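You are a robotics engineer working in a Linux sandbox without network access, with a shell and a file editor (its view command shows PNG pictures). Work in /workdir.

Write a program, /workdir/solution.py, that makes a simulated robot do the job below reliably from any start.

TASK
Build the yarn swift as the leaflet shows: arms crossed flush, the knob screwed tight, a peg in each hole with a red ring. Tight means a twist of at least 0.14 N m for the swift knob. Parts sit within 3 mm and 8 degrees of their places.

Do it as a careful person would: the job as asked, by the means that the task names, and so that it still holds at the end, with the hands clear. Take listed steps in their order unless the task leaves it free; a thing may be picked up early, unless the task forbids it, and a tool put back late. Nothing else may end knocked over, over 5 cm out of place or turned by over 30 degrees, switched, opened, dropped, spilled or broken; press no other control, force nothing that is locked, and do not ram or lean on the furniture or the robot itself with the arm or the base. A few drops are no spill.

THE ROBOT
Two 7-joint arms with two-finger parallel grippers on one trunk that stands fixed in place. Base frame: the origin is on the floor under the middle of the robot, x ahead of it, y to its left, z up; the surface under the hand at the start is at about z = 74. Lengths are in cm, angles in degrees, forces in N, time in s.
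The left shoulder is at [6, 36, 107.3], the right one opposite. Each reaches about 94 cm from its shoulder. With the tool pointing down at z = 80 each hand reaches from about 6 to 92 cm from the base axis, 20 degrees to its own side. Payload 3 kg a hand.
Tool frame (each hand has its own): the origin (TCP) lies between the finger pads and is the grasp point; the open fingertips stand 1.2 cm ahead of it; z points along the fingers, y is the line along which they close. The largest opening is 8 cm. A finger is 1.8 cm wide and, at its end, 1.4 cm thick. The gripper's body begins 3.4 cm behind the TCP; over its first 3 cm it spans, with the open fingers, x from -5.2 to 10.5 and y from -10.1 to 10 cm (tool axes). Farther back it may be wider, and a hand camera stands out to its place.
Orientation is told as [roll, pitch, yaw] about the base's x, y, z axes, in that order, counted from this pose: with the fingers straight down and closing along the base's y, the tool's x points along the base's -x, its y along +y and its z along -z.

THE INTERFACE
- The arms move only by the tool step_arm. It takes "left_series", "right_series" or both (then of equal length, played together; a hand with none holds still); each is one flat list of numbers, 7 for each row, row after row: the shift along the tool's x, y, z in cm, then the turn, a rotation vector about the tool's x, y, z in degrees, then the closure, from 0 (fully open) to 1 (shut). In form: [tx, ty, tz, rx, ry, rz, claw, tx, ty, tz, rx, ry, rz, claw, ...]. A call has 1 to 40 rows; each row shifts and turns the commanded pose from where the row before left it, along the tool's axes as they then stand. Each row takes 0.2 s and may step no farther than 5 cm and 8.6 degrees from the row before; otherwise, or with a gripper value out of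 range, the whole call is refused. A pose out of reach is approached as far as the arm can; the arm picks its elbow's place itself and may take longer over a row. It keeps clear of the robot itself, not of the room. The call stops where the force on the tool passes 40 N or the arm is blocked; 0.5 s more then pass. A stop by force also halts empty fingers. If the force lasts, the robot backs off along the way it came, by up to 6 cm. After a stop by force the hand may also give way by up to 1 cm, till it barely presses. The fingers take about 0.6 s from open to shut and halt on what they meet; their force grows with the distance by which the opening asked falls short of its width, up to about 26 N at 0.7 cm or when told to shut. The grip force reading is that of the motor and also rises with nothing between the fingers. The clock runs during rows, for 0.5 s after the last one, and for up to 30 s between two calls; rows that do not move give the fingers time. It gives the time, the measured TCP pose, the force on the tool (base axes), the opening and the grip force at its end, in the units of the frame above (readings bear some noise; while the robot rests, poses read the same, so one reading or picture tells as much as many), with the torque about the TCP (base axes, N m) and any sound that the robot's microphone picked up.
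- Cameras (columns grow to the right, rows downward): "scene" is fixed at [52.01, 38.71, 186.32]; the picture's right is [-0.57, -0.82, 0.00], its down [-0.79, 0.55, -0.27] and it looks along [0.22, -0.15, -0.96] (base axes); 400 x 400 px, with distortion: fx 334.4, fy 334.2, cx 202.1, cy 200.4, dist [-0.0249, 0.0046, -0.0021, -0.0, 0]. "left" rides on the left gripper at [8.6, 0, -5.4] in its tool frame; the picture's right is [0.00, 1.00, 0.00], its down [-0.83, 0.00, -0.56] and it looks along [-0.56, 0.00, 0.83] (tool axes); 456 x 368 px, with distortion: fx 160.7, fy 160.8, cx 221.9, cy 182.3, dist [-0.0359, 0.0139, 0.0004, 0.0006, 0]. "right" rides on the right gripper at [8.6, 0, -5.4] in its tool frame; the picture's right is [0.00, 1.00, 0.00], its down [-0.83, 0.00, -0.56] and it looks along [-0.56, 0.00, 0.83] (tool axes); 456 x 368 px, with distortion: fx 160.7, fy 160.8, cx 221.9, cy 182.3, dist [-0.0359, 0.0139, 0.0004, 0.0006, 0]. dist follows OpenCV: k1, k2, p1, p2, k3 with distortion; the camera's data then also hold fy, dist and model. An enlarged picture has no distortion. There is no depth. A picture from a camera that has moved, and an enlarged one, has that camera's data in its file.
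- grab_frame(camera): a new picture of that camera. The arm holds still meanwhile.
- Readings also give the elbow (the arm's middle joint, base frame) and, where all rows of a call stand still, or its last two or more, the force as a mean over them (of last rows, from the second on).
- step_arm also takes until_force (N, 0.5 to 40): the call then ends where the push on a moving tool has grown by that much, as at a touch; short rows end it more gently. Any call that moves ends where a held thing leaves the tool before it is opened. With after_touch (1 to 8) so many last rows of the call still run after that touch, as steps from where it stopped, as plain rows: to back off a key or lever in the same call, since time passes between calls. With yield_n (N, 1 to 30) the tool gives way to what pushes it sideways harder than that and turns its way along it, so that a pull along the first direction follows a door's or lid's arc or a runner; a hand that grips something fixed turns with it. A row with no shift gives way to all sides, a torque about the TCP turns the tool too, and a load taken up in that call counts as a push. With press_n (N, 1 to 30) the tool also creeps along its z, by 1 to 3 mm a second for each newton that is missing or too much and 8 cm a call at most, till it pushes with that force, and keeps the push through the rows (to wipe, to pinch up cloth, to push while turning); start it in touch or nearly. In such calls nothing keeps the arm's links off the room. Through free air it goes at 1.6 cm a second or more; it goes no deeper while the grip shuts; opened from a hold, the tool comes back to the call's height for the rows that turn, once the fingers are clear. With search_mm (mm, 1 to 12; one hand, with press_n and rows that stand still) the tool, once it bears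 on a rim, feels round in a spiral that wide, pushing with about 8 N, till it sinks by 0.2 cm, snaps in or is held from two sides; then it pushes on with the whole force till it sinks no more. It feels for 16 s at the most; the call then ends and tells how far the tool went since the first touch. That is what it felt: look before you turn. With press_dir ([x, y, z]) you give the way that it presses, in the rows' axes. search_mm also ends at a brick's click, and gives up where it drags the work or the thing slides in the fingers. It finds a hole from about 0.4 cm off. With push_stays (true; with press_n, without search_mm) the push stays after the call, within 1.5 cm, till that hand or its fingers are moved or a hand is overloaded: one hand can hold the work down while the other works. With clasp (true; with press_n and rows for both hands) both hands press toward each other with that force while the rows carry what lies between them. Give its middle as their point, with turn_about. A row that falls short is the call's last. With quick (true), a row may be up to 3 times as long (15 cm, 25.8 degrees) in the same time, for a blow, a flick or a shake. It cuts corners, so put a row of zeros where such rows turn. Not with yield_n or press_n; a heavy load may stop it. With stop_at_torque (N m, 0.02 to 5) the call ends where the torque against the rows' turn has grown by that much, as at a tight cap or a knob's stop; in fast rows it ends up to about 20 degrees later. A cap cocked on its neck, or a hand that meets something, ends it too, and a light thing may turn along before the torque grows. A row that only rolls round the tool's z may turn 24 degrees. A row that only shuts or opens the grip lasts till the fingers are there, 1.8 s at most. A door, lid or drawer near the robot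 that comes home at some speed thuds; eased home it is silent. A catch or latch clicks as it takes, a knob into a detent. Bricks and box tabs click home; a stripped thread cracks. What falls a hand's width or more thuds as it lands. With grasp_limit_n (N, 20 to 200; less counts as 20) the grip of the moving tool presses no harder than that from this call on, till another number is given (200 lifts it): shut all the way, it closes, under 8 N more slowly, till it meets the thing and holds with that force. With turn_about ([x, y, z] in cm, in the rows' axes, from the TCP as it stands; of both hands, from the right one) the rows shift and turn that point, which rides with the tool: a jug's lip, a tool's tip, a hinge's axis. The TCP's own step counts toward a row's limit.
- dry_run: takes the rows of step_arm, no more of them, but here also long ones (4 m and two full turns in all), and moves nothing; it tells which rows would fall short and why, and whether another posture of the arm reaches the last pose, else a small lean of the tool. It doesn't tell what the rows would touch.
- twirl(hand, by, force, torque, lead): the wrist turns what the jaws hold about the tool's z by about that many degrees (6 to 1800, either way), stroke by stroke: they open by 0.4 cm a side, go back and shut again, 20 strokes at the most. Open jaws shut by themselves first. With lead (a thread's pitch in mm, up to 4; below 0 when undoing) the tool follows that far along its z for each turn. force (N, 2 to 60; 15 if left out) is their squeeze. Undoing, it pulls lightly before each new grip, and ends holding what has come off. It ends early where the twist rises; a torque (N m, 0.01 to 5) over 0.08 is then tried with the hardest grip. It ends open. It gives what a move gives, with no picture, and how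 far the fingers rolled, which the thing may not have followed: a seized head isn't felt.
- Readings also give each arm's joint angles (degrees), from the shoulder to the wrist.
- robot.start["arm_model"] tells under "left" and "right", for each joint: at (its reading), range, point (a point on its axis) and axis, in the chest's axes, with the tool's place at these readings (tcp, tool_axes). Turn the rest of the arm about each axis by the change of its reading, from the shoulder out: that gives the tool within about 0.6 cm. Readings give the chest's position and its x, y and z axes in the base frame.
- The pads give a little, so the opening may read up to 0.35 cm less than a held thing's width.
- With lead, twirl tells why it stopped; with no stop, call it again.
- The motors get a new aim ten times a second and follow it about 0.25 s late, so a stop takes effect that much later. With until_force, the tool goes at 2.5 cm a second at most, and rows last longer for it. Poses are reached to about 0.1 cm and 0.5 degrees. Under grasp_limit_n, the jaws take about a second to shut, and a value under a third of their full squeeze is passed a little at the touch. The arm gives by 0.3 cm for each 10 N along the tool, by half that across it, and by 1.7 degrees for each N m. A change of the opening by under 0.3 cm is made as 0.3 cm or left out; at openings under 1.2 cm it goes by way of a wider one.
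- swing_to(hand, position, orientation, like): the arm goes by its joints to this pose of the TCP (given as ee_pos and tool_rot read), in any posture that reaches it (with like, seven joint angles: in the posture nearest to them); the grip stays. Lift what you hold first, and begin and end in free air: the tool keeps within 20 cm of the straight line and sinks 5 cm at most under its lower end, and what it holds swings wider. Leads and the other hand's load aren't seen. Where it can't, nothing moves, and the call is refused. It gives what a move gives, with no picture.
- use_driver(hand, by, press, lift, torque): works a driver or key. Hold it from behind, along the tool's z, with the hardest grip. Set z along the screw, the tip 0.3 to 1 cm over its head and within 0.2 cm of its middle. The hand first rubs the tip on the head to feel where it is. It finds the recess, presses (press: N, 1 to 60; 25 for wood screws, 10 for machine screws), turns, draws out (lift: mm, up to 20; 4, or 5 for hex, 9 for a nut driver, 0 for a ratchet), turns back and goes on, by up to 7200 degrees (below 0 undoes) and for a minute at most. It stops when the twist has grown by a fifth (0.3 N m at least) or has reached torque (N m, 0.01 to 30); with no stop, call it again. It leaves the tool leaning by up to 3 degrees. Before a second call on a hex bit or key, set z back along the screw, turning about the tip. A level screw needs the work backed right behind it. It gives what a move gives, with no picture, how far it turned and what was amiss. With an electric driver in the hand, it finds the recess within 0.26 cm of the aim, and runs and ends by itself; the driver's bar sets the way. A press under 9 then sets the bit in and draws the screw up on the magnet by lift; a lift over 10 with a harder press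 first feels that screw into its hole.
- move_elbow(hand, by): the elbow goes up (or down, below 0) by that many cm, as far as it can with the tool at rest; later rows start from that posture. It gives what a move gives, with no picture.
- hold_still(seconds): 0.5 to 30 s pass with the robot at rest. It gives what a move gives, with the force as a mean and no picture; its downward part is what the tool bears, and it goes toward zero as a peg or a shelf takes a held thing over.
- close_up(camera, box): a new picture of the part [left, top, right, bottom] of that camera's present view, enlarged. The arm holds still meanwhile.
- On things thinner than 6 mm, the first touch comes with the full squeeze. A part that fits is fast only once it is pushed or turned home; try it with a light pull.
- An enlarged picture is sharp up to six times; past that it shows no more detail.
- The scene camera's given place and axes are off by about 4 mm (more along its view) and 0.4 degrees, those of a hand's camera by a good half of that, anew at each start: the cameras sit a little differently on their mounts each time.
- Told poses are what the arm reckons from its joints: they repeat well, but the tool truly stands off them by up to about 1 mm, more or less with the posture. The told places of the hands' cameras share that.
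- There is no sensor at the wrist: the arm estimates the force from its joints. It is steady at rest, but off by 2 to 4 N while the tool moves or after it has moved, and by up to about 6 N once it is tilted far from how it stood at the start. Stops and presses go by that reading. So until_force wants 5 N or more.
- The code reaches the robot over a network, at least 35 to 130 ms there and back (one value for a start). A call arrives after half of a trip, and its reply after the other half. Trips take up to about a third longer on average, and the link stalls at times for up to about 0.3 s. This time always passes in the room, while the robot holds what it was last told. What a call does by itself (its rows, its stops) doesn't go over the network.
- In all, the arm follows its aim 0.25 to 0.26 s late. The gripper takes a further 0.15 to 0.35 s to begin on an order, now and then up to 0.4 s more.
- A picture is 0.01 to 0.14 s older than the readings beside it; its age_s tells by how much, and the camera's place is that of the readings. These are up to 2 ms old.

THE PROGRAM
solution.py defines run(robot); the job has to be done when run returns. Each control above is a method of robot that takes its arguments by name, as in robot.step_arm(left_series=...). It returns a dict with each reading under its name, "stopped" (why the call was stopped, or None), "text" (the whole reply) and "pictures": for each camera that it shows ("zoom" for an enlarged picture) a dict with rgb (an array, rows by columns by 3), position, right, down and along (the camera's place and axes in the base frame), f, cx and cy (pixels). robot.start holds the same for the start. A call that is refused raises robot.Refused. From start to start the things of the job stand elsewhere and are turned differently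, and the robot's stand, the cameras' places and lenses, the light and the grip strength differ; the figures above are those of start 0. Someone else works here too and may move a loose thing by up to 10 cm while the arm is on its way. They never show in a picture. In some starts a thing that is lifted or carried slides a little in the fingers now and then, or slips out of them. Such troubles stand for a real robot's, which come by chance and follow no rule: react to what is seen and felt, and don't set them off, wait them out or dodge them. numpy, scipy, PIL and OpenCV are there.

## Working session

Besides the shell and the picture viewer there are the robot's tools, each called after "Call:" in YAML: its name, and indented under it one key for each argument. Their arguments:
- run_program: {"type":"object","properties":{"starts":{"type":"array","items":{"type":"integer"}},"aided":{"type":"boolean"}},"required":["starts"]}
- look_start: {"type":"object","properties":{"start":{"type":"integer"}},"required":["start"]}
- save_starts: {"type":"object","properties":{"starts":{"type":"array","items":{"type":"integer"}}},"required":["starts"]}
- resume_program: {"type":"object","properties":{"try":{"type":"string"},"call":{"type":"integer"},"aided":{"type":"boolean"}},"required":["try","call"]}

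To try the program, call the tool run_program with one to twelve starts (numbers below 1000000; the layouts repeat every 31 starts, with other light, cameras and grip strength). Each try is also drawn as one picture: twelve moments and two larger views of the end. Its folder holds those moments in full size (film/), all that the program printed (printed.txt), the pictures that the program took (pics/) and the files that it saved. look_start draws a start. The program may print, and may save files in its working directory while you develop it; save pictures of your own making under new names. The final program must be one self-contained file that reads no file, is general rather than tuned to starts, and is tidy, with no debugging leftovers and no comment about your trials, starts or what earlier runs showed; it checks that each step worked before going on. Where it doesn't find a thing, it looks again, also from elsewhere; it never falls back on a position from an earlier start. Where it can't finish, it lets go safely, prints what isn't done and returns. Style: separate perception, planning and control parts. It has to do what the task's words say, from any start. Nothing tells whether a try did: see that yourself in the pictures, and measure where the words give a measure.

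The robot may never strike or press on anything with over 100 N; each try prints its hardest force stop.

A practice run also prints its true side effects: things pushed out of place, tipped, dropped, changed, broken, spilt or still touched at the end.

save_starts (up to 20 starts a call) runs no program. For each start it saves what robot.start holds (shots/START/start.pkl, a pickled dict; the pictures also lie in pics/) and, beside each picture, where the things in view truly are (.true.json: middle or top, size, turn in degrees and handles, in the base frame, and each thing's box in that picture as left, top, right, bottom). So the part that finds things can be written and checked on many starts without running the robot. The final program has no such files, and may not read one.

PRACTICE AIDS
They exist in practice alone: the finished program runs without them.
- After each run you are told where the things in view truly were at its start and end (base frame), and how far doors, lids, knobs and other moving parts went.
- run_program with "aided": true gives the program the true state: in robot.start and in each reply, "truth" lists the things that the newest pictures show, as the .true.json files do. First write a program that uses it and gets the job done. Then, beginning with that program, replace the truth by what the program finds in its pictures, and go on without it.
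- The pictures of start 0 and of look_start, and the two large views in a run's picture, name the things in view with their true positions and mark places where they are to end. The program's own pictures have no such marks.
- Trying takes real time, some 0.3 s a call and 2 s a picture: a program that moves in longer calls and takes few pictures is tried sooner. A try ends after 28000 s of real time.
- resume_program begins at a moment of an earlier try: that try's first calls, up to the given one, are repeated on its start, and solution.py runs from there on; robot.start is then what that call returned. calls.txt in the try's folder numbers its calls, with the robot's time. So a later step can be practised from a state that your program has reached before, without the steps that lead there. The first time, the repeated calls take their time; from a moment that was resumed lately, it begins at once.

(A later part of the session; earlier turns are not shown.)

```bash
cd /workdir && cat src/11_fit.py src/13_survey.py
```

```text
# =============================================================================
# Perception: pictures, outlines of the parts, and fitting one to the other
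# =============================================================================

OPPONENT = np.array([[0.40, 0.45, 0.15], [1.0, -1.0, 0.0], [0.4, 0.4, -0.8]], np.float32)


def pierced(eye, points, boxes):
    """Which sight lines from `eye` to the points pass through one of the boxes."""
    rays = points - eye
    rays = np.where(np.abs(rays) < 1e-9, 1e-9, rays)[..., None, :]
    a, b = (boxes[:, 0] - eye) / rays, (boxes[:, 1] - eye) / rays
    enter, leave = np.minimum(a, b).max(-1), np.maximum(a, b).min(-1)
    return ((enter < leave) & (enter < 1.0) & (leave > 0.0)).any(-1)


class View:
    """A picture with its camera and with the boxes that are known to hide things in it."""

    def __init__(self, picture, camera, tool=None, screens=()):
        self.rgb = np.asarray(picture["rgb"], np.float32)
        self.colour = cv2.GaussianBlur(self.rgb @ OPPONENT.T, (0, 0), 0.7)
        self.size = np.array(self.rgb.shape[1::-1])
        self.focal = np.array([picture["f"], picture.get("fy", picture["f"])])
        self.centre = np.array([picture["cx"], picture["cy"]])
        self.lens = np.array(picture.get("dist", np.zeros(5)), float)
        self.camera, self.tool, self.screens = camera, tool, list(screens)

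    @property
    def eye(self):
        return self.camera[:3, 3]

    def behind(self, screens):
        """The same view, with further things that hide part of it."""
        view = copy.copy(self)
        view.screens = self.screens + list(screens)
        return view

    def project(self, points, camera=None):
        local = carry(inverse(self.camera if camera is None else camera), points)
        depth = np.maximum(local[..., 2], 1e-3)
        x, y = np.clip(local[..., 0] / depth, -3, 3), np.clip(local[..., 1] / depth, -3, 3)
        k1, k2, p1, p2, k3 = self.lens
        r2 = x * x + y * y
        gain = 1 + r2 * (k1 + r2 * (k2 + r2 * k3))
        bent = np.stack([x * gain + 2 * p1 * x * y + p2 * (r2 + 2 * x * x),
                         y * gain + 2 * p2 * x * y + p1 * (r2 + 2 * y * y)], -1)
        return bent * self.focal + self.centre

    def unscreened(self, points):
        clear = np.ones(points.shape[:-1], bool)
        for pose, boxes in self.screens:
            back = inverse(pose)
            clear &= ~pierced(carry(back, self.eye), carry(back, points), boxes)
        return clear

    def sees(self, points):
        pixels = self.project(points)
        return ((pixels > 3) & (pixels < self.size - 4)).all(-1) & self.unscreened(points)

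    @staticmethod
    def sample(image, pixels):
        """Bilinear samples of an image at an array of pixels."""
        flat = pixels.reshape(-1, 2).astype(np.float32)
        rows = -(-len(flat) // 1000)
        grid = np.resize(flat, (rows, 1000, 2))
        values = cv2.remap(image, grid, None, cv2.INTER_LINEAR, borderMode=cv2.BORDER_REPLICATE)
        return values.reshape((rows * 1000,) + image.shape[2:])[:len(flat)].reshape(
            pixels.shape[:-1] + image.shape[2:])


def circle(radius, centre, spacing):
    """Points and tangents round a level circle."""
    count = int(np.clip(2 * np.pi * radius / spacing, 24, 96))
    angles = np.arange(count) * 2 * np.pi / count
    outward = np.stack([np.cos(angles), np.sin(angles), 0 * angles], -1)
    return np.asarray(centre) + radius * outward, np.cross(UP, outward)


def line(start, end, spacing):
    """Points and tangents along a straight edge."""
    start, end = np.asarray(start, float), np.asarray(end, float)
    length = np.linalg.norm(end - start)
    count = max(int(round(length / spacing)), 1)
    shares = (np.arange(count)[:, None] + 0.5) / count
    return start + shares * (end - start), np.tile((end - start) / length, (count, 1))


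def joined(pieces):
    return np.vstack([p[0] for p in pieces]), np.vstack([p[1] for p in pieces])


class Turned:
    """A round part, given by its profile (radius, height) from the bottom to the top.

    `creases` are the corners of the profile that show as lines on the part, and
    `marks` are further circles on faces that look up.
    """

    def __init__(self, profile, creases=(), marks=(), spacing=0.15):
        self.profile = np.array(profile, float)
        self.creases, self.marks, self.spacing = creases, marks, spacing

    def radius_at(self, heights):
        radii, levels = self.profile.T
        return np.interp(heights, levels + 1e-6 * np.arange(len(levels)), radii, left=0, right=0)

    def outline(self, eye):
        steps = np.diff(self.profile, axis=0)
        normals = np.stack([steps[:, 1], -steps[:, 0]], -1) / np.hypot(*steps.T)[:, None]
        pieces = [circle(r, (0, 0, z), self.spacing) for r, z in self.marks if eye[2] > z]
        for (r, z), (dr, dz), (nr, nz) in zip(self.profile, steps, normals):
            cosine = (r - nz * (eye[2] - z) / nr) / np.hypot(*eye[:2]) if nr > 1e-6 else 2.0
            if abs(cosine) < 1:
                for side in (-1, 1):
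                    out = heading(azimuth(eye) + side * np.degrees(np.arccos(cosine)))
                    pieces.append(line(r * out + z * UP, (r + dr) * out + (z + dz) * UP, self.spacing))
        for index in range(1, len(self.profile) - 1):
            r, z = self.profile[index]
            points, tangents = circle(r, (0, 0, z), self.spacing)
            outward = np.cross(tangents, UP)
            below, above = (((nr * outward + nz * UP) * (eye - points)).sum(-1) > 0
                            for nr, nz in normals[index - 1:index + 1])
            shown = (below != above) | (below & above & (index in self.creases))
            pieces.append((points[shown], tangents[shown]))
        points, tangents = joined(pieces)
        rays = (eye - points) / np.linalg.norm(eye - points, axis=-1, keepdims=True)
        walk = points[:, None] + np.geomspace(0.06, 9.0, 28)[:, None] * rays[:, None]
        covered = (np.hypot(walk[..., 0], walk[..., 1]) < self.radius_at(walk[..., 2]) - 0.02).any(-1)
        return points[~covered], tangents[~covered]


class Blocks:
    """A part made of boxes, with its edges and the circles on the faces that look up."""

    def __init__(self, boxes, edges, marks):
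        self.boxes = np.array(boxes, float)
        self.points, self.tangents = joined([line(a, b, 0.3) for a, b in edges]
                                            + [circle(r, at, 0.25) for r, at in marks])

    def outline(self, eye):
        shown = ~pierced(eye, self.points, self.boxes + np.array([[0.01], [-0.01]]))
        return self.points[shown], self.tangents[shown]


Edges = namedtuple("Edges", "view points pixels normals offsets weights")
Match = namedtuple("Match", "pose support count edges")


def trace_edges(view, shape, pose, reach):
    """The strongest steps of colour across a shape's outline, up to `reach` cm beside it."""
    points, tangents = shape.outline(carry(inverse(pose), view.eye))
    seen = view.sees(carry(pose, points))
    points, tangents = points[seen], tangents[seen]
    if len(points) < 6:
        return None
    placed = carry(pose, points)
    pixels = view.project(placed)
    along = view.project(carry(pose, points + 0.01 * tangents)) - pixels
    along /= np.maximum(np.linalg.norm(along, axis=-1, keepdims=True), 1e-9)
    normals = along[:, ::-1] * [-1, 1]
    scale = view.focal[0] / np.median(np.linalg.norm(placed - view.eye, axis=-1))
    span = int(np.clip(reach * scale, 5, 70)) + 2
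    across = pixels[:, None] + np.arange(-span, span + 1)[:, None] * normals[:, None]
    strip = np.mean([view.sample(view.colour, across + k * along[:, None]) for k in (-1.5, 0, 1.5)], 0)
    slope = np.linalg.norm(strip[:, 2:] - strip[:, :-2], axis=-1)
    before, here, after = slope[:, :-2], slope[:, 1:-1], slope[:, 2:]
    grain = np.clip(np.percentile(slope, 25), 0.8, 3.0)
    peaks = np.where((here >= before) & (here > after), here, 0.0)
    best = np.argsort(-peaks, axis=1)[:, :6]
    fine = 0.5 * (before - after) / np.minimum(before - 2 * here + after, -1e-6)
    height = np.take_along_axis(peaks, best, 1)
    offsets = best - (span - 2) + np.clip(np.take_along_axis(fine, best, 1), -0.5, 0.5)
    clear = height ** 4 / (height ** 4 + (3.5 * grain) ** 4)
    weights = clear * (0.5 + 0.5 * height / np.maximum(height[:, :1], 1e-6))
    return Edges(view, points, pixels, normals, offsets, weights)


def edge_slopes(edges, pose, spread):
    """How far each point moves across the outline for each change in `spread`."""
    columns = []
    for change in np.diag(spread)[spread > 0]:
        moved = edges.view.project(carry(pose @ nudge(0.01 * change), edges.points))
        columns.append(100 * ((moved - edges.pixels) * edges.normals).sum(-1))
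    return np.stack(columns, -1)


def best_change(slopes, offsets, weights, start, guesses):
    """The change, in units of the spread, that lays most of the outline on edges."""
    def agreement(changes, width):
        misses = offsets - (changes @ slopes.T)[..., None]
        return weights * np.exp(-0.5 * (misses / width) ** 2)

    freedom = slopes.shape[1]
    changes = np.zeros((1, freedom))
    width = 2.0
    if guesses:
        changes = np.vstack([changes, np.random.default_rng(0).uniform(-1, 1, (guesses, freedom))])
        width = max(np.sqrt((slopes ** 2).sum(-1).mean()) / 6, 1.5)
        changes = changes[np.argsort(-agreement(changes, width).max(-1).sum(-1))[:24]]
    for width in np.geomspace(width, 0.8, 8):
        votes = agreement(changes, width)
        trust = votes.max(-1) / width ** 2
        aims = offsets[np.arange(len(offsets)), votes.argmax(-1)]
        normal = np.einsum("hn,ni,nj->hij", trust, slopes, slopes) + 4 * np.eye(freedom)
        changes = np.linalg.solve(normal, ((trust * aims) @ slopes - 4 * start)[..., None])[..., 0]
    merit = agreement(changes, 1.0).max(-1).sum(-1) - 2 * ((changes + start) ** 2).sum(-1)
    return changes[np.argmax(merit)]


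def fit_outline(views, shape, pose, spread):
    """Moves a shape from `pose` till its outline lies on the edges in the views.

    `spread` tells how far it may be off along and about its own axes.  The
    support of the match is the share of the outline that found an edge.
    """
    spread = np.array(spread, float)
    free = spread > 0
    gone = np.zeros(free.sum())
    for share, guesses in ((1.0, 500), (0.4, 200), (0.1, 0), (0.1, 0), (0.0, 0)):
        reach = share * (1.3 * spread[:3].max() + 0.1 * spread[3:].max())
        found = [e for e in (trace_edges(v, shape, pose, reach) for v in views) if e]
        if not found:
            return Match(pose, 0.0, 0, [])
        offsets, weights = np.vstack([e.offsets for e in found]), np.vstack([e.weights for e in found])
        if share:
            scale = share if guesses else 1.0
            slopes = np.vstack([edge_slopes(e, pose, spread * scale) for e in found])
            step = best_change(slopes, offsets, weights, gone * scale, guesses) * scale
            change = np.zeros(6)
            change[free] = step * spread[free]
            pose, gone = pose @ nudge(change), gone + step
    hits = ((np.abs(offsets) < 1.5) & (weights > 0.4)).any(-1)
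    return Match(pose, float(hits.mean()), len(hits), found)


def fit_mount(matches, mount, pose):
    """The camera's place on the hand that agrees best with several views of one still thing."""
    sightings = []
    for edges in (e for match in matches for e in match.edges):
        nearest = np.argmax(edges.weights * (np.abs(edges.offsets) < 1.5), axis=1)[:, None]
        offset, weight = (np.take_along_axis(a, nearest, 1)[:, 0] for a in (edges.offsets, edges.weights))
        good = (np.abs(offset) < 1.5) & (weight > 0.4)
        sightings.append((edges.view, edges.points[good], edges.normals[good],
                          edges.pixels[good] + offset[good, None] * edges.normals[good]))

    def placed(values):
        return mount @ nudge(values[:6]), pose @ nudge(np.r_[values[6:8], 0, 0, 0, values[8]])

    def misses(values):
        new_mount, new_pose = placed(values)
        rows = [((view.project(carry(new_pose, points), view.tool @ new_mount) - pixels) * normals).sum(-1)
                for view, points, normals, pixels in sightings]
        return np.concatenate(rows + [values * [2, 2, 2, 4, 4, 4, 0, 0, 0.1]])

    result = least_squares(misses, np.zeros(9), loss="soft_l1", f_scale=0.7)
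    return placed(result.x) + (float(np.median(np.abs(result.fun))),)


# =============================================================================
# Perception: finding things on the table
# =============================================================================

CELL = 0.5
GRID = np.stack(np.meshgrid(np.arange(40, 112, CELL), np.arange(-70, 100, CELL), indexing="ij"), -1)


def ramp(values, low, high):
    return np.clip((values - low) / (high - low), 0.0, 1.0)


def kernel(inside, size):
    """A filter that averages over the cells for which inside(x, y) holds."""
    x, y = np.meshgrid(*[np.arange(-size, size + CELL / 2, CELL)] * 2, indexing="ij")
    return inside(x, y).astype(np.float32)


def ring_kernel(inner, outer):
    return kernel(lambda x, y: (np.hypot(x, y) >= inner) & (np.hypot(x, y) <= outer), np.ceil(outer))


def bar_kernels(length, width, yaw):
    """Filters for a bar that lies at this yaw, and for the margin round it."""
    along = heading(yaw)

    def within(x, y, margin):
        return ((np.abs(x * along[0] + y * along[1]) <= length / 2 + margin)
                & (np.abs(y * along[0] - x * along[1]) <= width / 2 + margin))

    size = np.ceil(length / 2 + 3.5)
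    return (kernel(lambda x, y: within(x, y, -0.2), size),
            kernel(lambda x, y: within(x, y, 2.6) & ~within(x, y, 1.0), size))


class Survey:
    """Maps of the table from a few views, and the search for each kind of part in them.

    The table's top is green; wood and brass are warmer, and the leaflet is white.
    """

    def __init__(self, views):
        self.views = views
        self.tints = [self.tint(view) for view in views]
        self.solid = [ramp(t[..., 0], 0.06, 0.14) for t in self.tints]
        self.warm = [s * ramp(t[..., 0] - t[..., 1], 0.12, 0.25) for s, t in zip(self.solid, self.tints)]
        self.known = [np.zeros(s.shape, np.uint8) for s in self.solid]
        green = np.nan_to_num(1 - self.plan(self.solid, 0.0)).max(0) > 0.7
        green &= np.nanmin(np.nan_to_num(np.abs(self.plan([t[..., 1] for t in self.tints], 0.0)), nan=1), 0) < 0.1
        green = cv2.morphologyEx(green.astype(np.uint8), cv2.MORPH_OPEN, np.ones((5, 5), np.uint8))
        contours, _ = cv2.findContours(green, cv2.RETR_EXTERNAL, cv2.CHAIN_APPROX_SIMPLE)
        self.top = np.zeros_like(green)
        if contours:
            cv2.fillConvexPoly(self.top, cv2.convexHull(max(contours, key=cv2.contourArea)), 1)

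    @staticmethod
    def tint(view):
        """Redness, blueness and brightness against the table; NaN where the hand is in the way."""
        logs = np.log(cv2.GaussianBlur(view.rgb, (0, 0), 0.7) + 6)
        tint = np.dstack([logs[..., 0] - logs[..., 1], logs[..., 2] - logs[..., 1], logs[..., 1]])
        columns, rows = np.meshgrid(np.arange(0, view.size[0], 4), np.arange(0, view.size[1], 4))
        rays = np.dstack([(np.dstack([columns, rows]) - view.centre) / view.focal, np.ones(rows.shape)])
        clear = view.unscreened(carry(view.camera, 20 * rays)).astype(np.uint8)
        clear = cv2.resize(cv2.erode(clear, np.ones((3, 3), np.uint8)), tuple(int(s) for s in view.size))
        clear[[0, -1]] = clear[:, [0, -1]] = 0
        greenish = (clear > 0) & (tint[..., 0] < -0.05) & (tint[..., 1] < 0.03) & (tint[..., 2] > 3.6)
        if greenish.any():
            tint -= np.median(tint[greenish], 0)
        tint[clear == 0] = np.nan
        return tint

    def read(self, images, points):
        return np.array([view.sample(image, view.project(points)) for view, image in zip(self.views, images)])

    def plan(self, images, height):
        """Each view's image as it falls on the level plane at this height over the table."""
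        return self.read(images, np.dstack([GRID, np.full(GRID.shape[:2], TABLE + height)]))

    def explain(self, spheres):
        """Takes things that are already known out of the search."""
        for view, known in zip(self.views, self.known):
            depths = carry(inverse(view.camera), spheres[:, :3])[:, 2]
            for pixel, radius, depth in zip(view.project(spheres[:, :3]), spheres[:, 3], depths):
                if depth > 3:
                    size = view.focal[0] * (radius + 0.35) / depth + 1
                    cv2.circle(known, (int(round(pixel[0])), int(round(pixel[1]))), int(round(size)), 1, -1)

    def open_images(self, images):
        """The images with NaN wherever a known thing is seen."""
        copies = [image.astype(np.float32) for image in images]
        for image, known in zip(copies, self.known):
            image[known > 0] = np.nan
        return copies

    def evidence(self, images, height):
        """The weighted sum of the views at a height, and the sum of the weights."""
        maps = self.plan(self.open_images(images), height)
        nearness = [np.minimum(1, 1600 / (((GRID - v.eye[:2]) ** 2).sum(-1) + (v.eye[2] - TABLE) ** 2)) ** 2
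                    for v in self.views]
        weights = np.isfinite(maps) * np.array(nearness)
        return (np.nan_to_num(maps) * weights).sum(0).astype(np.float32), weights.sum(0).astype(np.float32)

    def contrast(self, inner, outer, body, margin):
        """How much more of the body than of its margin is filled, at each place."""
        def share(evidence, window, doubt):
            total, weight = (cv2.filter2D(e, -1, window / window.sum()) for e in evidence)
            return total / (weight + doubt)
        return (share(inner, body, 0.04) - share(outer, margin, 0.01)) * self.top

    @staticmethod
    def peaks(score, least, apart, count):
        """The best places in a map, as (score, cell)."""
        score, found = score.copy(), []
        while len(found) < count and score.max() > least:
            cell = np.unravel_index(score.argmax(), score.shape)
            found.append((float(score[cell]), cell))
            score[np.linalg.norm(GRID - GRID[cell], axis=-1) < apart] = 0
        return found

    def refine(self, name, pose, spread):
        """Fits a part's outline in the two views that are nearest to it."""
        views = sorted((v for v in self.views if v.sees(pose[None, :3, 3] + UP)[0]),
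                       key=lambda v: gap(v.eye, pose[:3, 3]))
        return fit_outline(views[:2], part_of(name).shape, pose, spread)

    def discs(self, radius, height, least, count):
        score = self.contrast(self.evidence(self.warm, height), self.evidence(self.solid, height),
                              ring_kernel(0, 0.85 * radius), ring_kernel(radius + 1.0, radius + 2.2))
        return [(value, level((*GRID[cell], TABLE))) for value, cell in self.peaks(score, least, 2 * radius, count)]

    def bars(self, length, width, height, least, count):
        warm, solid = self.evidence(self.warm, height), self.evidence(self.solid, height)
        yaws = np.arange(0, 180, 4 if length > 20 else 10)
        scores = np.array([self.contrast(warm, solid, *bar_kernels(length, width, yaw)) for yaw in yaws])
        best, found = scores.max(0), []
        for _ in range(count):
            for value, cell in self.peaks(best, least, 1, 1):
                pose = level((*GRID[cell], TABLE), yaws[scores[(slice(None),) + cell].argmax()])
                found.append(pose)
                local = np.abs((GRID - GRID[cell]) @ pose[:2, :2])
                best[(local[..., 0] < length) & (local[..., 1] < width)] = 0
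        return found

    def tint_at(self, points):
        values = self.read(self.open_images(self.tints), np.asarray(points, float)).reshape(-1, 3)
        values = values[np.isfinite(values[:, 0]) & (values[:, 0] > 0.1)]
        return np.median(values, 0) if len(values) else np.zeros(3)

    def find_foot(self):
        for _, pose in self.discs(8.0, 1.5, 0.45, 1):
            return self.refine("foot", pose, (1.2, 1.2, 0, 0, 0, 0)).pose
        return None

    def find_arms(self, names):
        """The arms that lie on the table; the upper one is the redder and darker of the two."""
        found = []
        for pose in self.bars(ARM_LENGTH, ARM_WIDTH, 1.2, 0.5, len(names)):
            red, _, bright = self.tint_at(carry(pose, [(x, 0, ARM_HEIGHT) for x in (-6, -5, -4, 4, 5, 6)]))
            found.append((red - bright, pose))
        found.sort(key=lambda item: item[0])
        if len(found) < len(names):
            names = [ARMS[int(shade > 0.15)] for shade, _ in found]
        poses = {}
        for name, (_, pose) in zip(names, found):
            pose = self.refine(name, pose, (2.0, 0.8, 0, 0, 0, 3)).pose
            poses[name] = self.refine(name, pose, (0.6, 0.4, 0, 0, 0, 1)).pose
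        return poses

    def find_rack(self):
        for pose in self.bars(20.0, 4.4, 1.3, 0.4, 1):
            pose = self.refine("rack", pose, (1.5, 1.2, 0, 0, 0, 6)).pose
            return self.refine("rack", pose, (0.5, 0.5, 0, 0, 0, 2)).pose
        return None

    def peg_stands(self, pose):
        """Whether a peg stands at this place."""
        shaft = carry(pose, [(0, 0, z) for z in np.arange(4.0, 10.5, 0.5)])
        wide = [cv2.dilate(np.nan_to_num(w), np.ones((3, 3), np.uint8)) + 0 * w for w in self.warm]
        values = self.read(wide, shaft)
        return np.isfinite(values).any() and np.nanmean(values) > 0.7

    def find_small_parts(self, names):
        """The ring and the knob; the ring is the yellower and brighter of the two."""
        spots = [(value, pose) for value, pose in self.discs(1.6, 1.1, 0.35, len(names))]
        shades = []
        for _, pose in spots:
            red, blue, bright = self.tint_at(carry(pose, circle(0.9, UP, 1.0)[0]))
            shades.append(bright - blue - red)
        order = np.argsort(shades)[::-1]
        if len(spots) < len(names):
            names = ["ring" if shades[i] > -0.15 else "knob" for i in order]
        return {name: self.refine(name, spots[i][1], (1.0, 0.8, 0, 0, 0, 0)).pose
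                for name, i in zip(names, order)}

    def find_backdrop(self):
        """Balls that cover the leaflet, which stands at the back and leans away."""
        pale = [s - w for s, w in zip(self.solid, self.warm)]
        maps = self.plan(self.solid, 0.0)
        covered = (np.nan_to_num(maps, nan=1).min(0) > 0.5) & (np.nan_to_num(self.plan(pale, 0.0)).max(0) > 0.5)
        covered = cv2.morphologyEx(covered.astype(np.uint8), cv2.MORPH_CLOSE, np.ones((3, 3), np.uint8))
        contours, _ = cv2.findContours(covered & self.top, cv2.RETR_EXTERNAL, cv2.CHAIN_APPROX_SIMPLE)
        covered[:] = 0
        for contour in contours:
            if cv2.contourArea(contour) * CELL ** 2 > 40:
                cv2.fillConvexPoly(covered, cv2.convexHull(contour), 1)
        spheres = [np.zeros((0, 4))]
        for column in np.flatnonzero(covered.any(0))[::3]:
            x, y = GRID[covered[:, column].argmax(), column]
            rise = np.arange(0, 28, 1.8)
            spheres.append(np.c_[x + 1.2 + rise * 0.35, np.full(len(rise), y), TABLE + rise, np.full(len(rise), 1.4)])
        return np.vstack(spheres)
```

```bash
cd /workdir && cat src/14_observer.py src/20_plan.py
```

```text
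# =============================================================================
# Perception: keeping the world up to date
# =============================================================================

# The regions of a part, in its own frame, of which enlarged pictures are taken.
FOCUS = {"foot": [box(2.4, 2.4, 3.0, SPINDLE_TOP)], "ring": [box(1.5, 1.5, 0, 1)], "knob": [box(1.7, 1.7, 0, 2.6)],
         "lower arm": [box(2.8, 1.7, 0, 2)], "upper arm": [box(2.8, 1.7, 0, 2)], "rack": [box(10, 2.2, 0, 2)],
         "peg": [box(0.9, 0.9, 0, 3.2), box(0.9, 0.9, 7.5, PEG_LENGTH)]}


def corners(region, margin):
    low, high = np.array(region, float)
    return np.array(list(itertools.product(*zip(low - margin, high + margin))))


class Observer:
    """Measures where the things are in the pictures of the hands' cameras."""

    def __init__(self, world):
        self.world = world

    def screens(self, hand, name):
        """Everything that may hide a part from this hand's camera."""
        screens = self.world.screens([name])
        if hand.load not in (None, name):
            screens.append((hand.load_pose, part_of(hand.load).boxes))
        return screens

    @staticmethod
    def past_load(hand):
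        """A wide view in which the hand's load is left out."""
        return hand.look().behind([(hand.load_pose, part_of(hand.load).boxes)] if hand.load else [])

    def fit(self, hand, wide, name, pose, spread, focus=None):
        """A part's pose from the wide view and from enlarged pictures; None if it isn't there."""
        shape, screens = part_of(name).shape, self.screens(hand, name)
        if max(spread[:3]) > 0.9:
            pose = fit_outline([wide.behind(screens)], shape, pose, spread).pose
            spread = 0.5 * np.array(spread)
        views = [wide] + [hand.look_closer(wide, carry(pose, corners(region, max(spread[:3]))))
                          for region in focus or FOCUS[kind_of(name)]]
        match = fit_outline([view.behind(screens) for view in views], shape, pose, spread)
        return match.pose if match.support > 0.6 and match.count > 40 else None

    def locate(self, hand, wide, name, spread, focus=None):
        """Measures a part that stands near where it was last seen."""
        pose = self.fit(hand, wide, name, self.world.poses[name], spread, focus)
        if pose is None:
            self.world.forget(name)
            raise Setback(f"the {name} isn't where it was last seen")
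        self.world.move(name, pose)
        return pose

    def measure_load(self, hand, wide):
        """Measures how the part sits in the fingers."""
        for spread in ((0.4, 0.15, 0.4, 1, 3, 1), (1.5, 0.15, 1.5, 1, 15, 1)):
            spread = spread[:5] + (spread[5] * (hand.load in ARMS),)
            pose = self.fit(hand, wide, hand.load, hand.load_pose, spread)
            if pose is not None:
                hand.held = inverse(wide.tool) @ pose
                return
        raise Setback(f"the {hand.load} can't be made out in the fingers")

    def depth_in_hole(self, hand, hole, focus):
        """How far the tip of the held peg is under the arm's top; an arm that it pushes on tips away."""
        pose = self.fit(hand, hand.look(), hole.arm, self.world.poses[hole.arm], (0.3, 0.3, 0.3, 1, 5, 2), focus)
        if pose is None:
            return 0.0
        x, y, z = carry(inverse(pose), hand.load_pose[:3, 3])
        return ARM_HEIGHT - z if np.hypot(x - hole.offset, y) < 0.6 else 0.0

    def vanished(self, view):
        """The things in whose place this view shows the bare table."""
        bare = (Survey.tint(view)[..., 0] < 0.06).astype(np.uint8)
        depth = cv2.distanceTransform(cv2.medianBlur(bare, 3), cv2.DIST_L2, 3)
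        names = []
        for name, pose in self.world.poses.items():
            centres = placed_balls(name, pose)[:, :3]
            distances = np.linalg.norm(centres - view.eye, axis=-1)
            misses = view.sample(depth, view.project(centres)) * distances / view.focal[0]
            if name not in self.world.mounted and (view.sees(centres) & (distances < 50) & (misses > 1)).mean() > 0.1:
                names.append(name)
        return names

    def watch(self, wide):
        """Raises a setback if something has left its place."""
        names = self.vanished(wide)
        for name in names:
            self.world.forget(name)
        if names:
            raise Setback("moved: " + ", ".join(names))

    def calibrate(self, hand, name, sightings):
        """Finds the camera's true place on the hand from pairs of views of one thing."""
        pose, mount, screens = self.world.poses[name], hand.mount, self.screens(hand, name)
        for reach in (0.9, 0.15):
            spread = (reach, reach, 0.1 + reach / 3, 0.3 + reach, 0.3 + reach, reach * (name == "rack"))
            for view in itertools.chain(*sightings):
                view.camera = view.tool @ mount
            matches = [fit_outline([view.behind(screens) for view in pair], part_of(name).shape, pose, spread)
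                       for pair in sightings]
            matches = [match for match in matches if match.support > 0.6]
            if len(matches) < len(sightings) - 1:
                self.world.forget(name)
                raise Setback(f"the {name} isn't where it was last seen")
            mount, pose, miss = fit_mount(matches, mount, pose)
        if miss > 0.6:
            raise Setback(f"the views of the {name} don't agree")
        hand.mount, hand.calibrated = mount, True
        self.world.move(name, pose)

    def read_rings(self, wide, name):
        """Notes how far from its middle an arm has the holes with red rings."""
        pose, logs = self.world.poses[name], np.log(wide.rgb + 6)
        redness = logs[..., 0] - logs[..., 1:].max(-1)
        scores = []
        for radius in HOLE_RADII:
            points = carry(pose, np.vstack([circle(0.84, (x, 0, ARM_HEIGHT), 0.2)[0] for x in (-radius, radius)]))
            points = points[wide.sees(points)]
            scores.append(np.median(wide.sample(redness, wide.project(points))) if len(points) > 8 else -np.inf)
        if np.isfinite(scores).all():
            self.world.red[name] = HOLE_RADII[int(np.argmax(scores))]

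    def start_survey(self, views, hands):
        """Maps the table from these views, drops the things that have left their places, and finds the foot."""
        world, survey = self.world, Survey(views)
        if not world.inset.any():
            world.inset = CELL * cv2.distanceTransform(survey.top, cv2.DIST_L2, 5)
            world.backdrop = survey.find_backdrop()
        for name in itertools.chain(*map(self.vanished, views)):
            world.forget(name)
        if "foot" not in world.poses and all(hand.load != "foot" for hand in hands):
            pose = survey.find_foot()
            if pose is not None:
                world.move("foot", pose)
        return survey

    def take_stock(self, survey, hands):
        """Searches for whatever isn't known; returns the names of what is still missing."""
        world, held = self.world, [hand.load for hand in hands]

        def missing(*names):
            return [name for name in names if name not in world.poses and name not in held]

        def note(found):
            for name, pose in found.items():
                if pose is not None:
                    world.move(name, pose)
                    survey.explain(placed_balls(name, pose))

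        survey.explain(world.spheres()[len(world.backdrop):])
        for hand in hands:
            if hand.load:
                survey.explain(placed_balls(hand.load, hand.load_pose))
        if missing(*ARMS):
            note(survey.find_arms(missing(*ARMS)))
        if missing("rack"):
            note({"rack": survey.find_rack()})
        if "rack" in world.poses:
            places = [world.poses["rack"] @ frame((x, 0, 0.5)) for x in RACK_HOLES]
            places = [pose for pose in places if not world.peg_at(pose[:3, 3]) and survey.peg_stands(pose)]
            note(dict(zip(missing(*PEGS), places)))
        if missing("ring", "knob"):
            note(survey.find_small_parts(missing("ring", "knob")))
        return missing("foot", "rack", *SEAT, *PEGS)

    def read_cross(self, hand, wide):
        """Finds how the arms on the spindle stand, after they may have turned."""
        world, tint = self.world, Survey.tint(wide)
        arms = [name for name in ARMS if name in world.mounted]
        along = np.r_[np.arange(-17, -8, 0.5), np.arange(8.5, 17.5, 0.5)]
        stations = [(x, y, SEAT["lower arm"] + 1.6) for x in along for y in (-1.2, 0, 1.2)]

        def tints(yaw, points):
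            return wide.sample(tint, wide.project(carry(level(world.axis, yaw), points)))

        def cover(yaw):
            return sum(np.mean(tints(yaw + 90 * k, stations)[:, 0] > 0.14) for k in range(len(arms)))

        def shade(yaw):
            red, _, bright = np.nanmedian(tints(yaw, [(x, 0, 7.0) for x in (-6, -5, -4, 4, 5, 6)]), 0)
            return red - bright

        yaw = max(np.arange(0, 180 / len(arms)), key=cover)
        if len(arms) == 2:
            yaw = min((yaw, yaw + 90), key=shade)
        for k, name in enumerate(arms):
            world.poses[name] = level(world.axis + SEAT[name] * UP, yaw + 90 * k)
        for name in [name for name in world.mounted if name in PEGS]:
            world.forget(name)
        self.locate(hand, wide, "foot", (1.2, 1.2, 0.2, 0, 0, 0))
        self.locate(hand, wide, arms[-1], (0.3, 0.3, 0.6, 0, 0, 5), [box(9, 1.7, 0, 2)])

    def read_pegs(self, hand, wide):
        """Finds which of the red holes have a peg."""
        world = self.world
        for hole in world.empty_holes():
            name = next((name for name in PEGS if name not in world.poses and name != hand.load), None)
            pose = name and self.fit(hand, wide, name, level(hole.position), (0.4, 0.4, 0.3, 2, 2, 0),
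                                     [box(0.9, 0.9, TENON, PEG_LENGTH)])
            if pose is not None:
                world.mount(name, pose)


# =============================================================================
# Planning: what is where, what the hands reach, and how they get there
# =============================================================================

SHOULDERS = {"left": np.array([6.0, 36.0, 107.3]), "right": np.array([6.0, -36.0, 107.3])}
WRIST_MIDDLE = {"left": -45.0, "right": 45.0}
WRIST_SPAN = 148.0
SWEEP = float(np.hypot(ARM_LENGTH / 2, ARM_WIDTH / 2))
LOOK_HEIGHT = 6.0

# width: across the part where it is held; tips: height of the fingertips over its underside.
Hold = namedtuple("Hold", "width openings tips tilts offsets")
HOLDS = {
    "foot": Hold(0.8, (3.5,), 4.9, range(-30, 31, 5), (0,)),
    "ring": Hold(3.0, (5.0, 4.0), 0.18, range(-32, 33, 4), (0,)),
    "lower arm": Hold(3.4, (5.6, 4.4), 0.22, range(-28, 17, 4), (0, -2, 2)),
    "upper arm": Hold(3.4, (5.6, 4.4), 0.22, range(-28, 17, 4), (-3.2, 3.2, -3.8, 3.8)),
    "knob": Hold(3.4, (5.4, 4.4), 0.75, range(-32, 33, 4), (0,)),
    "peg": Hold(1.3, (3.4, 2.6), 7.0, range(-20, 21, 4), (0,)),
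}

Grasp = namedtuple("Grasp", "hand pose grip opening cost")
Hole = namedtuple("Hole", "arm offset position")


def hold_of(name):
    return HOLDS[kind_of(name)]


def grip_on(name, tilt=0.0, offset=0.0):
    """Where the tool stands in the frame of a part that it holds."""
    lean = np.radians(abs(tilt))
    return tool_pose((offset, 0, hold_of(name).tips + 1.2 * np.cos(lean) + 0.7 * np.sin(lean)), 0, tilt)


def hand_boxes(opening):
    """The hand as boxes in its own frame: body, fittings, camera, wrist and fingers."""
    half = opening / 2
    boxes = [box(2.2, 10.2, -10.5, -3.5), box(3.2, 3.2, -11.0, -8.0), [(-5.3, -1.6, -8.3), (-2.2, 1.6, -4.0)],
             [(7.7, -1.4, -8.2), (10.6, 1.4, -4.7)], [(2.2, -0.7, -10.0), (8.0, 0.7, -6.5)],
             box(4.6, 10.0, -16.0, -10.5), box(5.5, 5.5, -26.0, -16.0)]
    for near, far, wide, back, front in ((0.0, 1.45, 0.85, -0.9, 1.2), (0.6, 2.0, 1.05, -2.0, -0.9),
                                         (0.7, 2.7, 1.1, -3.5, -2.0)):
        boxes.append([(-wide, half + near, back), (wide, half + far, front)])
        boxes.append([(-wide, -half - far, back), (wide, -half - near, front)])
    return np.array(boxes)


def clearance(poses, boxes, spheres):
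    """The least distance between the boxes, at any of the poses, and the spheres."""
    least = 10.0
    low, high = boxes[:, 0].min(0), boxes[:, 1].max(0)
    for pose in poses:
        local = (spheres[:, :3] - pose[:3, 3]) @ pose[:3, :3]
        near = ((local > low - 5) & (local < high + 5)).all(-1)
        if near.any():
            outside = np.maximum(np.maximum(boxes[:, 0] - local[near, None], local[near, None] - boxes[:, 1]), 0)
            least = min(least, (np.linalg.norm(outside, axis=-1).min(-1) - spheres[near, 3]).min())
    return least


def lowest(pose, boxes):
    """The height over the table of the lowest corner of the boxes."""
    return pose[2, 3] + (boxes * pose[2, :3]).min(1).sum(-1).min() - TABLE


def spare_reach(hand, tool):
    """How much farther the arm could stretch when the tool stands at this pose."""
    offset, axis = tool[:3, 3] - SHOULDERS[hand], tool[:3, 2]
    outward = offset - (offset @ axis) * axis
    return 71.9 - np.linalg.norm(offset - 20.7 * axis - 8.8 * outward / np.linalg.norm(outward))


def bearing(hand, position):
    return azimuth(np.asarray(position)[:2] - SHOULDERS[hand][:2])


def wrist_turn(hand, tool):
    """The tool's yaw, counted from the middle of what the wrist allows there."""
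    return wrapped(yaw_of(tool) - bearing(hand, tool[:3, 3]) - WRIST_MIDDLE[hand])


def wrist_yaw(hand, position, turned):
    return bearing(hand, position) + WRIST_MIDDLE[hand] + turned


def nearest_hand(position):
    return min(HANDS, key=lambda hand: gap(position, SHOULDERS[hand]))


def within_reach(hand, position, limit):
    """The position, drawn toward the shoulder till it is no farther away than the limit."""
    excess = max(gap(position, SHOULDERS[hand]) - limit, 0.0)
    return np.asarray(position, float) - excess * heading(bearing(hand, position))


def glide_path(hand, start, goal, step, swing):
    """Poses along a straight line, eased at both ends, turning the way that the wrist allows."""
    yaws = [wrist_yaw(hand, p[:3, 3], wrist_turn(hand, p)) for p in (start, goal)]
    leans = [turn(z=-yaw) @ p[:3, :3] for yaw, p in zip(yaws, (start, goal))]
    bend = Rotation.from_matrix(leans[0].T @ leans[1]).as_rotvec()
    shift = goal[:3, 3] - start[:3, 3]
    need = max(np.linalg.norm(shift) / step, (abs(yaws[1] - yaws[0]) + np.degrees(np.linalg.norm(bend))) / swing)
    count = int(np.ceil(need + 2)) if need > 0.5 else 1
    speeds = np.minimum(np.minimum(np.arange(1, count + 1), np.arange(count, 0, -1)), 3)
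    return [frame(start[:3, 3] + share * shift,
                  turn(z=yaws[0] + share * (yaws[1] - yaws[0])) @ leans[0]
                  @ Rotation.from_rotvec(share * bend).as_matrix())
            for share in np.cumsum(speeds) / speeds.sum()]


def orbit(tool, centre, angle):
    """The tool's pose after a turn about the vertical through `centre`."""
    return level(centre, angle) @ frame(-np.asarray(centre)) @ tool


class World:
    """Where the things are, as last seen, and which of them are on the swift."""

    def __init__(self):
        self.poses = {}
        self.mounted = []
        self.red = {}
        self.axis = np.zeros(3)
        self.backdrop = np.zeros((0, 4))
        self.inset = np.zeros(GRID.shape[:2])

    def move(self, name, pose):
        """Notes a new pose; the swift goes along with its foot, and the cross with its arms."""
        change = np.eye(4)
        if name == "foot":
            change, self.axis = frame(pose[:3, 3] - self.axis), pose[:3, 3]
        elif name in ARMS and name in self.mounted:
            change = orbit(change, self.axis, yaw_of(pose) - yaw_of(self.poses[name]))
        for other in self.mounted:
            self.poses[other] = change @ self.poses[other]
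        self.poses[name] = pose

    def mount(self, name, pose):
        self.poses[name] = pose
        self.mounted.append(name)

    def take(self, name):
        """Notes that a hand has lifted a part."""
        self.mounted = [other for other in self.mounted if other != name]
        del self.poses[name]

    def seated(self, name):
        return abs(self.poses[name][2, 3] - self.axis[2] - SEAT[name]) < 0.25

    def forget(self, name):
        """Drops a thing's place; what is threaded on the spindle stays there."""
        if name in PEGS and name in self.mounted:
            self.mounted.remove(name)
        if name not in self.mounted:
            self.poses.pop(name, None)

    def spheres(self, without=()):
        return np.vstack([self.backdrop] + [placed_balls(name, pose) for name, pose in self.poses.items()
                                            if name not in without])

    def screens(self, without=()):
        return [(pose, part_of(name).boxes) for name, pose in self.poses.items() if name not in without]

    def edge_distance(self, position):
        """How far inside the table's edge a position lies."""
        cell = np.round((np.asarray(position)[:2] - GRID[0, 0]) / CELL).astype(int)
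        return self.inset[tuple(np.clip(cell, 0, np.array(self.inset.shape) - 1))]

    def peg_at(self, position):
        return any(np.linalg.norm(self.poses[name][:3, 3] - position) < 2 for name in PEGS if name in self.poses)

    def hole(self, arm, offset):
        """A hole of an arm, with the position of a peg that is seated in it."""
        return Hole(arm, offset, carry(self.poses[arm], (offset, 0, ARM_HEIGHT - TENON)))

    def empty_holes(self):
        """The holes with red rings that have no peg yet."""
        holes = [self.hole(arm, way * self.red[arm]) for arm in ARMS for way in (-1, 1)]
        return [hole for hole in holes if not self.peg_at(hole.position)]


class Planner:
    """Chooses sites, grasps and routes that keep clear of everything in the world."""

    def __init__(self, world):
        self.world = world

    # ---- single poses ----

    def obstacles(self, name, position):
        """What the hand has to clear when it works on a part at this position."""
        if position[2] < TABLE + 3:
            return self.world.spheres([name])
        return self.world.spheres([name, "foot", "ring"] + list(ARMS) * (name not in ARMS))

    def strain(self, hand, tool, opening, spheres):
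        """What it costs to go straight down to this pose; infinite if it can't be done."""
        stages = [shifted(tool, rise * UP) for rise in (0, 1.5, 3, LOOK_HEIGHT)]
        spare = min(spare_reach(hand, stages[0]), spare_reach(hand, stages[-1]))
        boxes = hand_boxes(opening)
        if spare < 0.5 or abs(wrist_turn(hand, tool)) > WRIST_SPAN or lowest(tool, boxes[:7]) < 0.7:
            return np.inf
        room = clearance(stages, boxes, spheres)
        return np.inf if room < 0.25 else 3 * max(1.2 - room, 0) + 1.5 * max(2.0 - spare, 0)

    def grasps(self, name, pose, hands=HANDS, upright=False):
        """All ways to grip a part, before reach and room are looked at, the plainest first."""
        hold, options = hold_of(name), []
        for hand in hands:
            toward = bearing(hand, pose[:3, 3])
            if name in ARMS:
                yaws = [yaw_of(pose), yaw_of(pose) + 180]
            else:
                yaws = toward + np.arange(-180, 180, 7.5)
            for yaw, tilt, offset in itertools.product(yaws, (0,) if upright else hold.tilts, hold.offsets):
                cost = abs(wrapped(yaw - toward)) / 90 + abs(tilt) / 8 + abs(offset) - min(np.abs(hold.offsets))
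                options.append((cost + gap(pose[:3, 3], SHOULDERS[hand]) / 40, hand, yaw, tilt, offset))
        return sorted(options)

    def pick(self, name, then=lambda hand, grip: 0.0, hands=HANDS, upright=False, pose=None, extra=()):
        """The best grasp on a part, counting what `then` says it costs to go on with it."""
        pose = self.world.poses[name] if pose is None else pose
        spheres = np.vstack([self.obstacles(name, pose[:3, 3]), *extra])
        best, onward = None, {}
        for cost, hand, yaw, tilt, offset in self.grasps(name, pose, hands, upright):
            key = (hand, tilt, offset)
            if best and cost + min(onward.values()) > best.cost:
                break
            if onward.get(key) == np.inf:
                continue
            turned, grip = level(pose[:3, 3], yaw), grip_on(name, tilt, offset)
            for narrower, opening in enumerate(hold_of(name).openings):
                total = cost + 0.7 * narrower + self.strain(hand, turned @ grip, opening, spheres)
                if total < np.inf:
                    if key not in onward:
                        onward[key] = then(hand, grip)
                    if total + onward[key] < (best.cost if best else np.inf):
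                        best = Grasp(hand, turned, grip, opening, total + onward[key])
        return best

    def place(self, name, hand, grip, position, yaws=None, liked=None):
        """The best pose for a held part at a position, as (cost, pose)."""
        toward = bearing(hand, position)
        yaws = toward + np.arange(-180, 180, 15) if yaws is None else yaws
        liked = toward if liked is None else liked
        spheres, best = self.obstacles(name, position), (np.inf, None)
        for yaw in sorted(yaws, key=lambda y: abs(wrapped(y - liked))):
            cost, pose = abs(wrapped(yaw - liked)) / 90, level(position, yaw)
            if cost > best[0]:
                break
            cost += self.strain(hand, pose @ grip, hold_of(name).openings[-1], spheres)
            if cost < best[0]:
                best = (cost, pose)
        return best

    def seat(self, name, hand, grip):
        """The best pose for a held part in its seat on the spindle, as (cost, pose)."""
        position = self.world.axis + SEAT[name] * UP
        if name == "upper arm":
            return self.place(name, hand, grip, position, yaw_of(self.world.poses["lower arm"]) + np.array([90, 270]))
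        if name == "lower arm":
            yaws = bearing(hand, position) + np.arange(-180, 180, 15)
            return self.place(name, hand, grip, position, [yaw for yaw in yaws if self.leaves_room(yaw)],
                              wrist_yaw(hand, position, 0))
        if name == "knob":
            return self.place(name, hand, grip, position, liked=wrist_yaw(hand, position, 120))
        return self.place(name, hand, grip, position)

    def leaves_room(self, yaw):
        """Whether the upper arm can still be lifted when the lower one is mounted at this yaw."""
        if "upper arm" not in self.world.poses:
            return True
        upper = self.world.poses["upper arm"]
        local = np.abs(carry(inverse(upper), placed_balls("lower arm", level(self.world.axis, yaw))[:, :3]))
        return not any(((local[:, 0] < x) & (local[:, 1] < y)).any() for x, y in ((20.5, 4.7), (13.5, 5.5), (7, 13)))

    def pick_for_seat(self, name, hands=HANDS, pose=None, extra=()):
        return self.pick(name, lambda hand, grip: self.seat(name, hand, grip)[0], hands, name == "knob", pose, extra)

    def best_hole(self, name, hand, grip):
        """The empty hole that suits a held peg best, the far ones first, as (cost, hole, pose)."""
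        options = []
        for hole in self.world.empty_holes():
            cost, pose = self.place(name, hand, grip, hole.position)
            options.append((cost + 2 - gap(hole.position, SHOULDERS[hand]) / 50, hole, pose))
        return min(options, key=lambda option: option[0])

    def pick_for_hole(self, name, hands=HANDS):
        return self.pick(name, lambda hand, grip: self.best_hole(name, hand, grip)[0], hands)

    # ---- the building site, and spots to set things aside ----

    def site_cost(self, position):
        """How well a position suits the foot; infinite where the swift can't be built."""
        world = self.world
        lying = [name for name in world.poses if name not in world.mounted and name != "foot"]
        spheres = world.spheres(world.mounted + ["foot"])
        distances = np.hypot(*(spheres[:, :2] - position[:2]).T) - spheres[:, 3]
        tall = (spheres[:, 2] + spheres[:, 3] > TABLE + 4) & (spheres[:, 2] - spheres[:, 3] < TABLE + 8)
        room = distances[tall].min(initial=50) - SWEEP
        if room < 0.7 or world.edge_distance(position) < 7.5:
            return np.inf
        cost = 0.6 * max(3 - room, 0) + 0.5 * max(9.5 - world.edge_distance(position), 0)
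        for name in lying:
            spot = world.poses[name][:3, 3]
            hand, own = nearest_hand(spot), placed_balls(name, world.poses[name])
            reach = gap(position, SHOULDERS[hand])
            beside = (np.hypot(*(own[:, :2] - position[:2]).T) - own[:, 3]).min() - 8.0
            if name in ARMS:
                if reach > 77.5 or beside < 0.7 or gap(spot, position) < 12.5:
                    return np.inf
                cost += 0.15 * max(reach - 72, 0) + 0.3 * max(2.5 - beside, 0)
            elif name == "rack":
                if reach > 86 or beside < 1:
                    return np.inf
                cost += 0.15 * max(reach - 69, 0)
            elif name in SEAT:
                cost += 3.0 * (beside < 2) + 1.5 * (reach > 77.5 or name == "knob" and gap(spot, position) < 23)
        return cost

    def site(self):
        """The best position for the foot; it stays where it is if that is nearly as good."""
        here = self.world.axis
        options = [(self.site_cost(here) - 2.5, here)]
        for x, y in itertools.product(np.arange(56, 86, 1.0), np.arange(-16, 44, 1.0)):
            position = np.array([x, y, TABLE])
            options.append((self.site_cost(position) + 0.02 * gap(position, here), position))
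        cost, position = min(options, key=lambda option: option[0])
        return position if cost < np.inf else None

    def mountable(self, name, site):
        """Whether a small part can be taken from where it lies to the spindle when its turn comes."""
        return self.pick_for_seat(name, extra=[self.sweep_spheres(site)] * (name == "knob")) is not None

    def sweep_spheres(self, site):
        """The space that the cross may take when it stands at a site."""
        own = np.vstack([ball_ring(radius, 6.0, 1.2) for radius in np.arange(2.0, 17, 1.8)])
        return own + np.r_[site, 0]

    def spots(self, name, site):
        """Free positions on the table from which a small part can be mounted, the nearest first."""
        world, here = self.world, self.world.poses[name][:3, 3]
        spheres, sweep = world.spheres([name]), self.sweep_spheres(site)
        builders = [hand for hand in HANDS if gap(site, SHOULDERS[hand]) < 78]
        positions = [np.array([x, y, TABLE]) for x in np.arange(56, 84, 2.5) for y in np.arange(-45, 70, 2.5)]
        for position in sorted(positions, key=lambda p: gap(p, here)):
            hands = [hand for hand in builders if gap(position, SHOULDERS[hand]) < 76]
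            room = (np.hypot(*(spheres[:, :2] - position[:2]).T) - spheres[:, 3]).min()
            if hands and room > 6.5 and world.edge_distance(position) > 5 and gap(position, site) > 22:
                grasp = self.pick(name, hands=hands, upright=True, pose=level(position), extra=[sweep])
                if grasp and grasp.cost < 4.5:
                    yield position

    # ---- routes ----

    def route(self, hand, start, goal, opening, load=None):
        """Poses to glide through: straight up, across as low as is clear, and straight down."""
        name, held = load or (None, None)
        spheres, boxes = self.world.spheres([name]), hand_boxes(opening)

        def clear(a, b, margin):
            path = [a] + glide_path(hand, a, b, 2.0, 6.0)
            if min(spare_reach(hand, p) for p in path) < 0.2 or clearance(path, boxes, spheres) < margin:
                return False
            loads = [p @ held for p in path] if name else []
            return not name or (clearance(loads, part_of(name).boxes, spheres) > margin
                                and min(lowest(p, part_of(name).boxes) for p in loads) > 0.8)

        floor = min(start[2, 3], goal[2, 3])
        for margin, height in itertools.product((1.3, 0.5), np.arange(floor, max(floor + 1, TABLE + 36), 2.0)):
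            a, b = (shifted(p, max(height - p[2, 3], 0) * UP) for p in (start, goal))
            inner = [frame(within_reach(hand, p[:3, 3], 62), p[:3, :3]) for p in (a, b)]
            for via in ([], inner[:1], inner[1:], inner):
                poses = [a] + via + [b]
                if all(clear(p, q, margin) for p, q in zip(poses, poses[1:])):
                    return poses + [goal]
        return None
```

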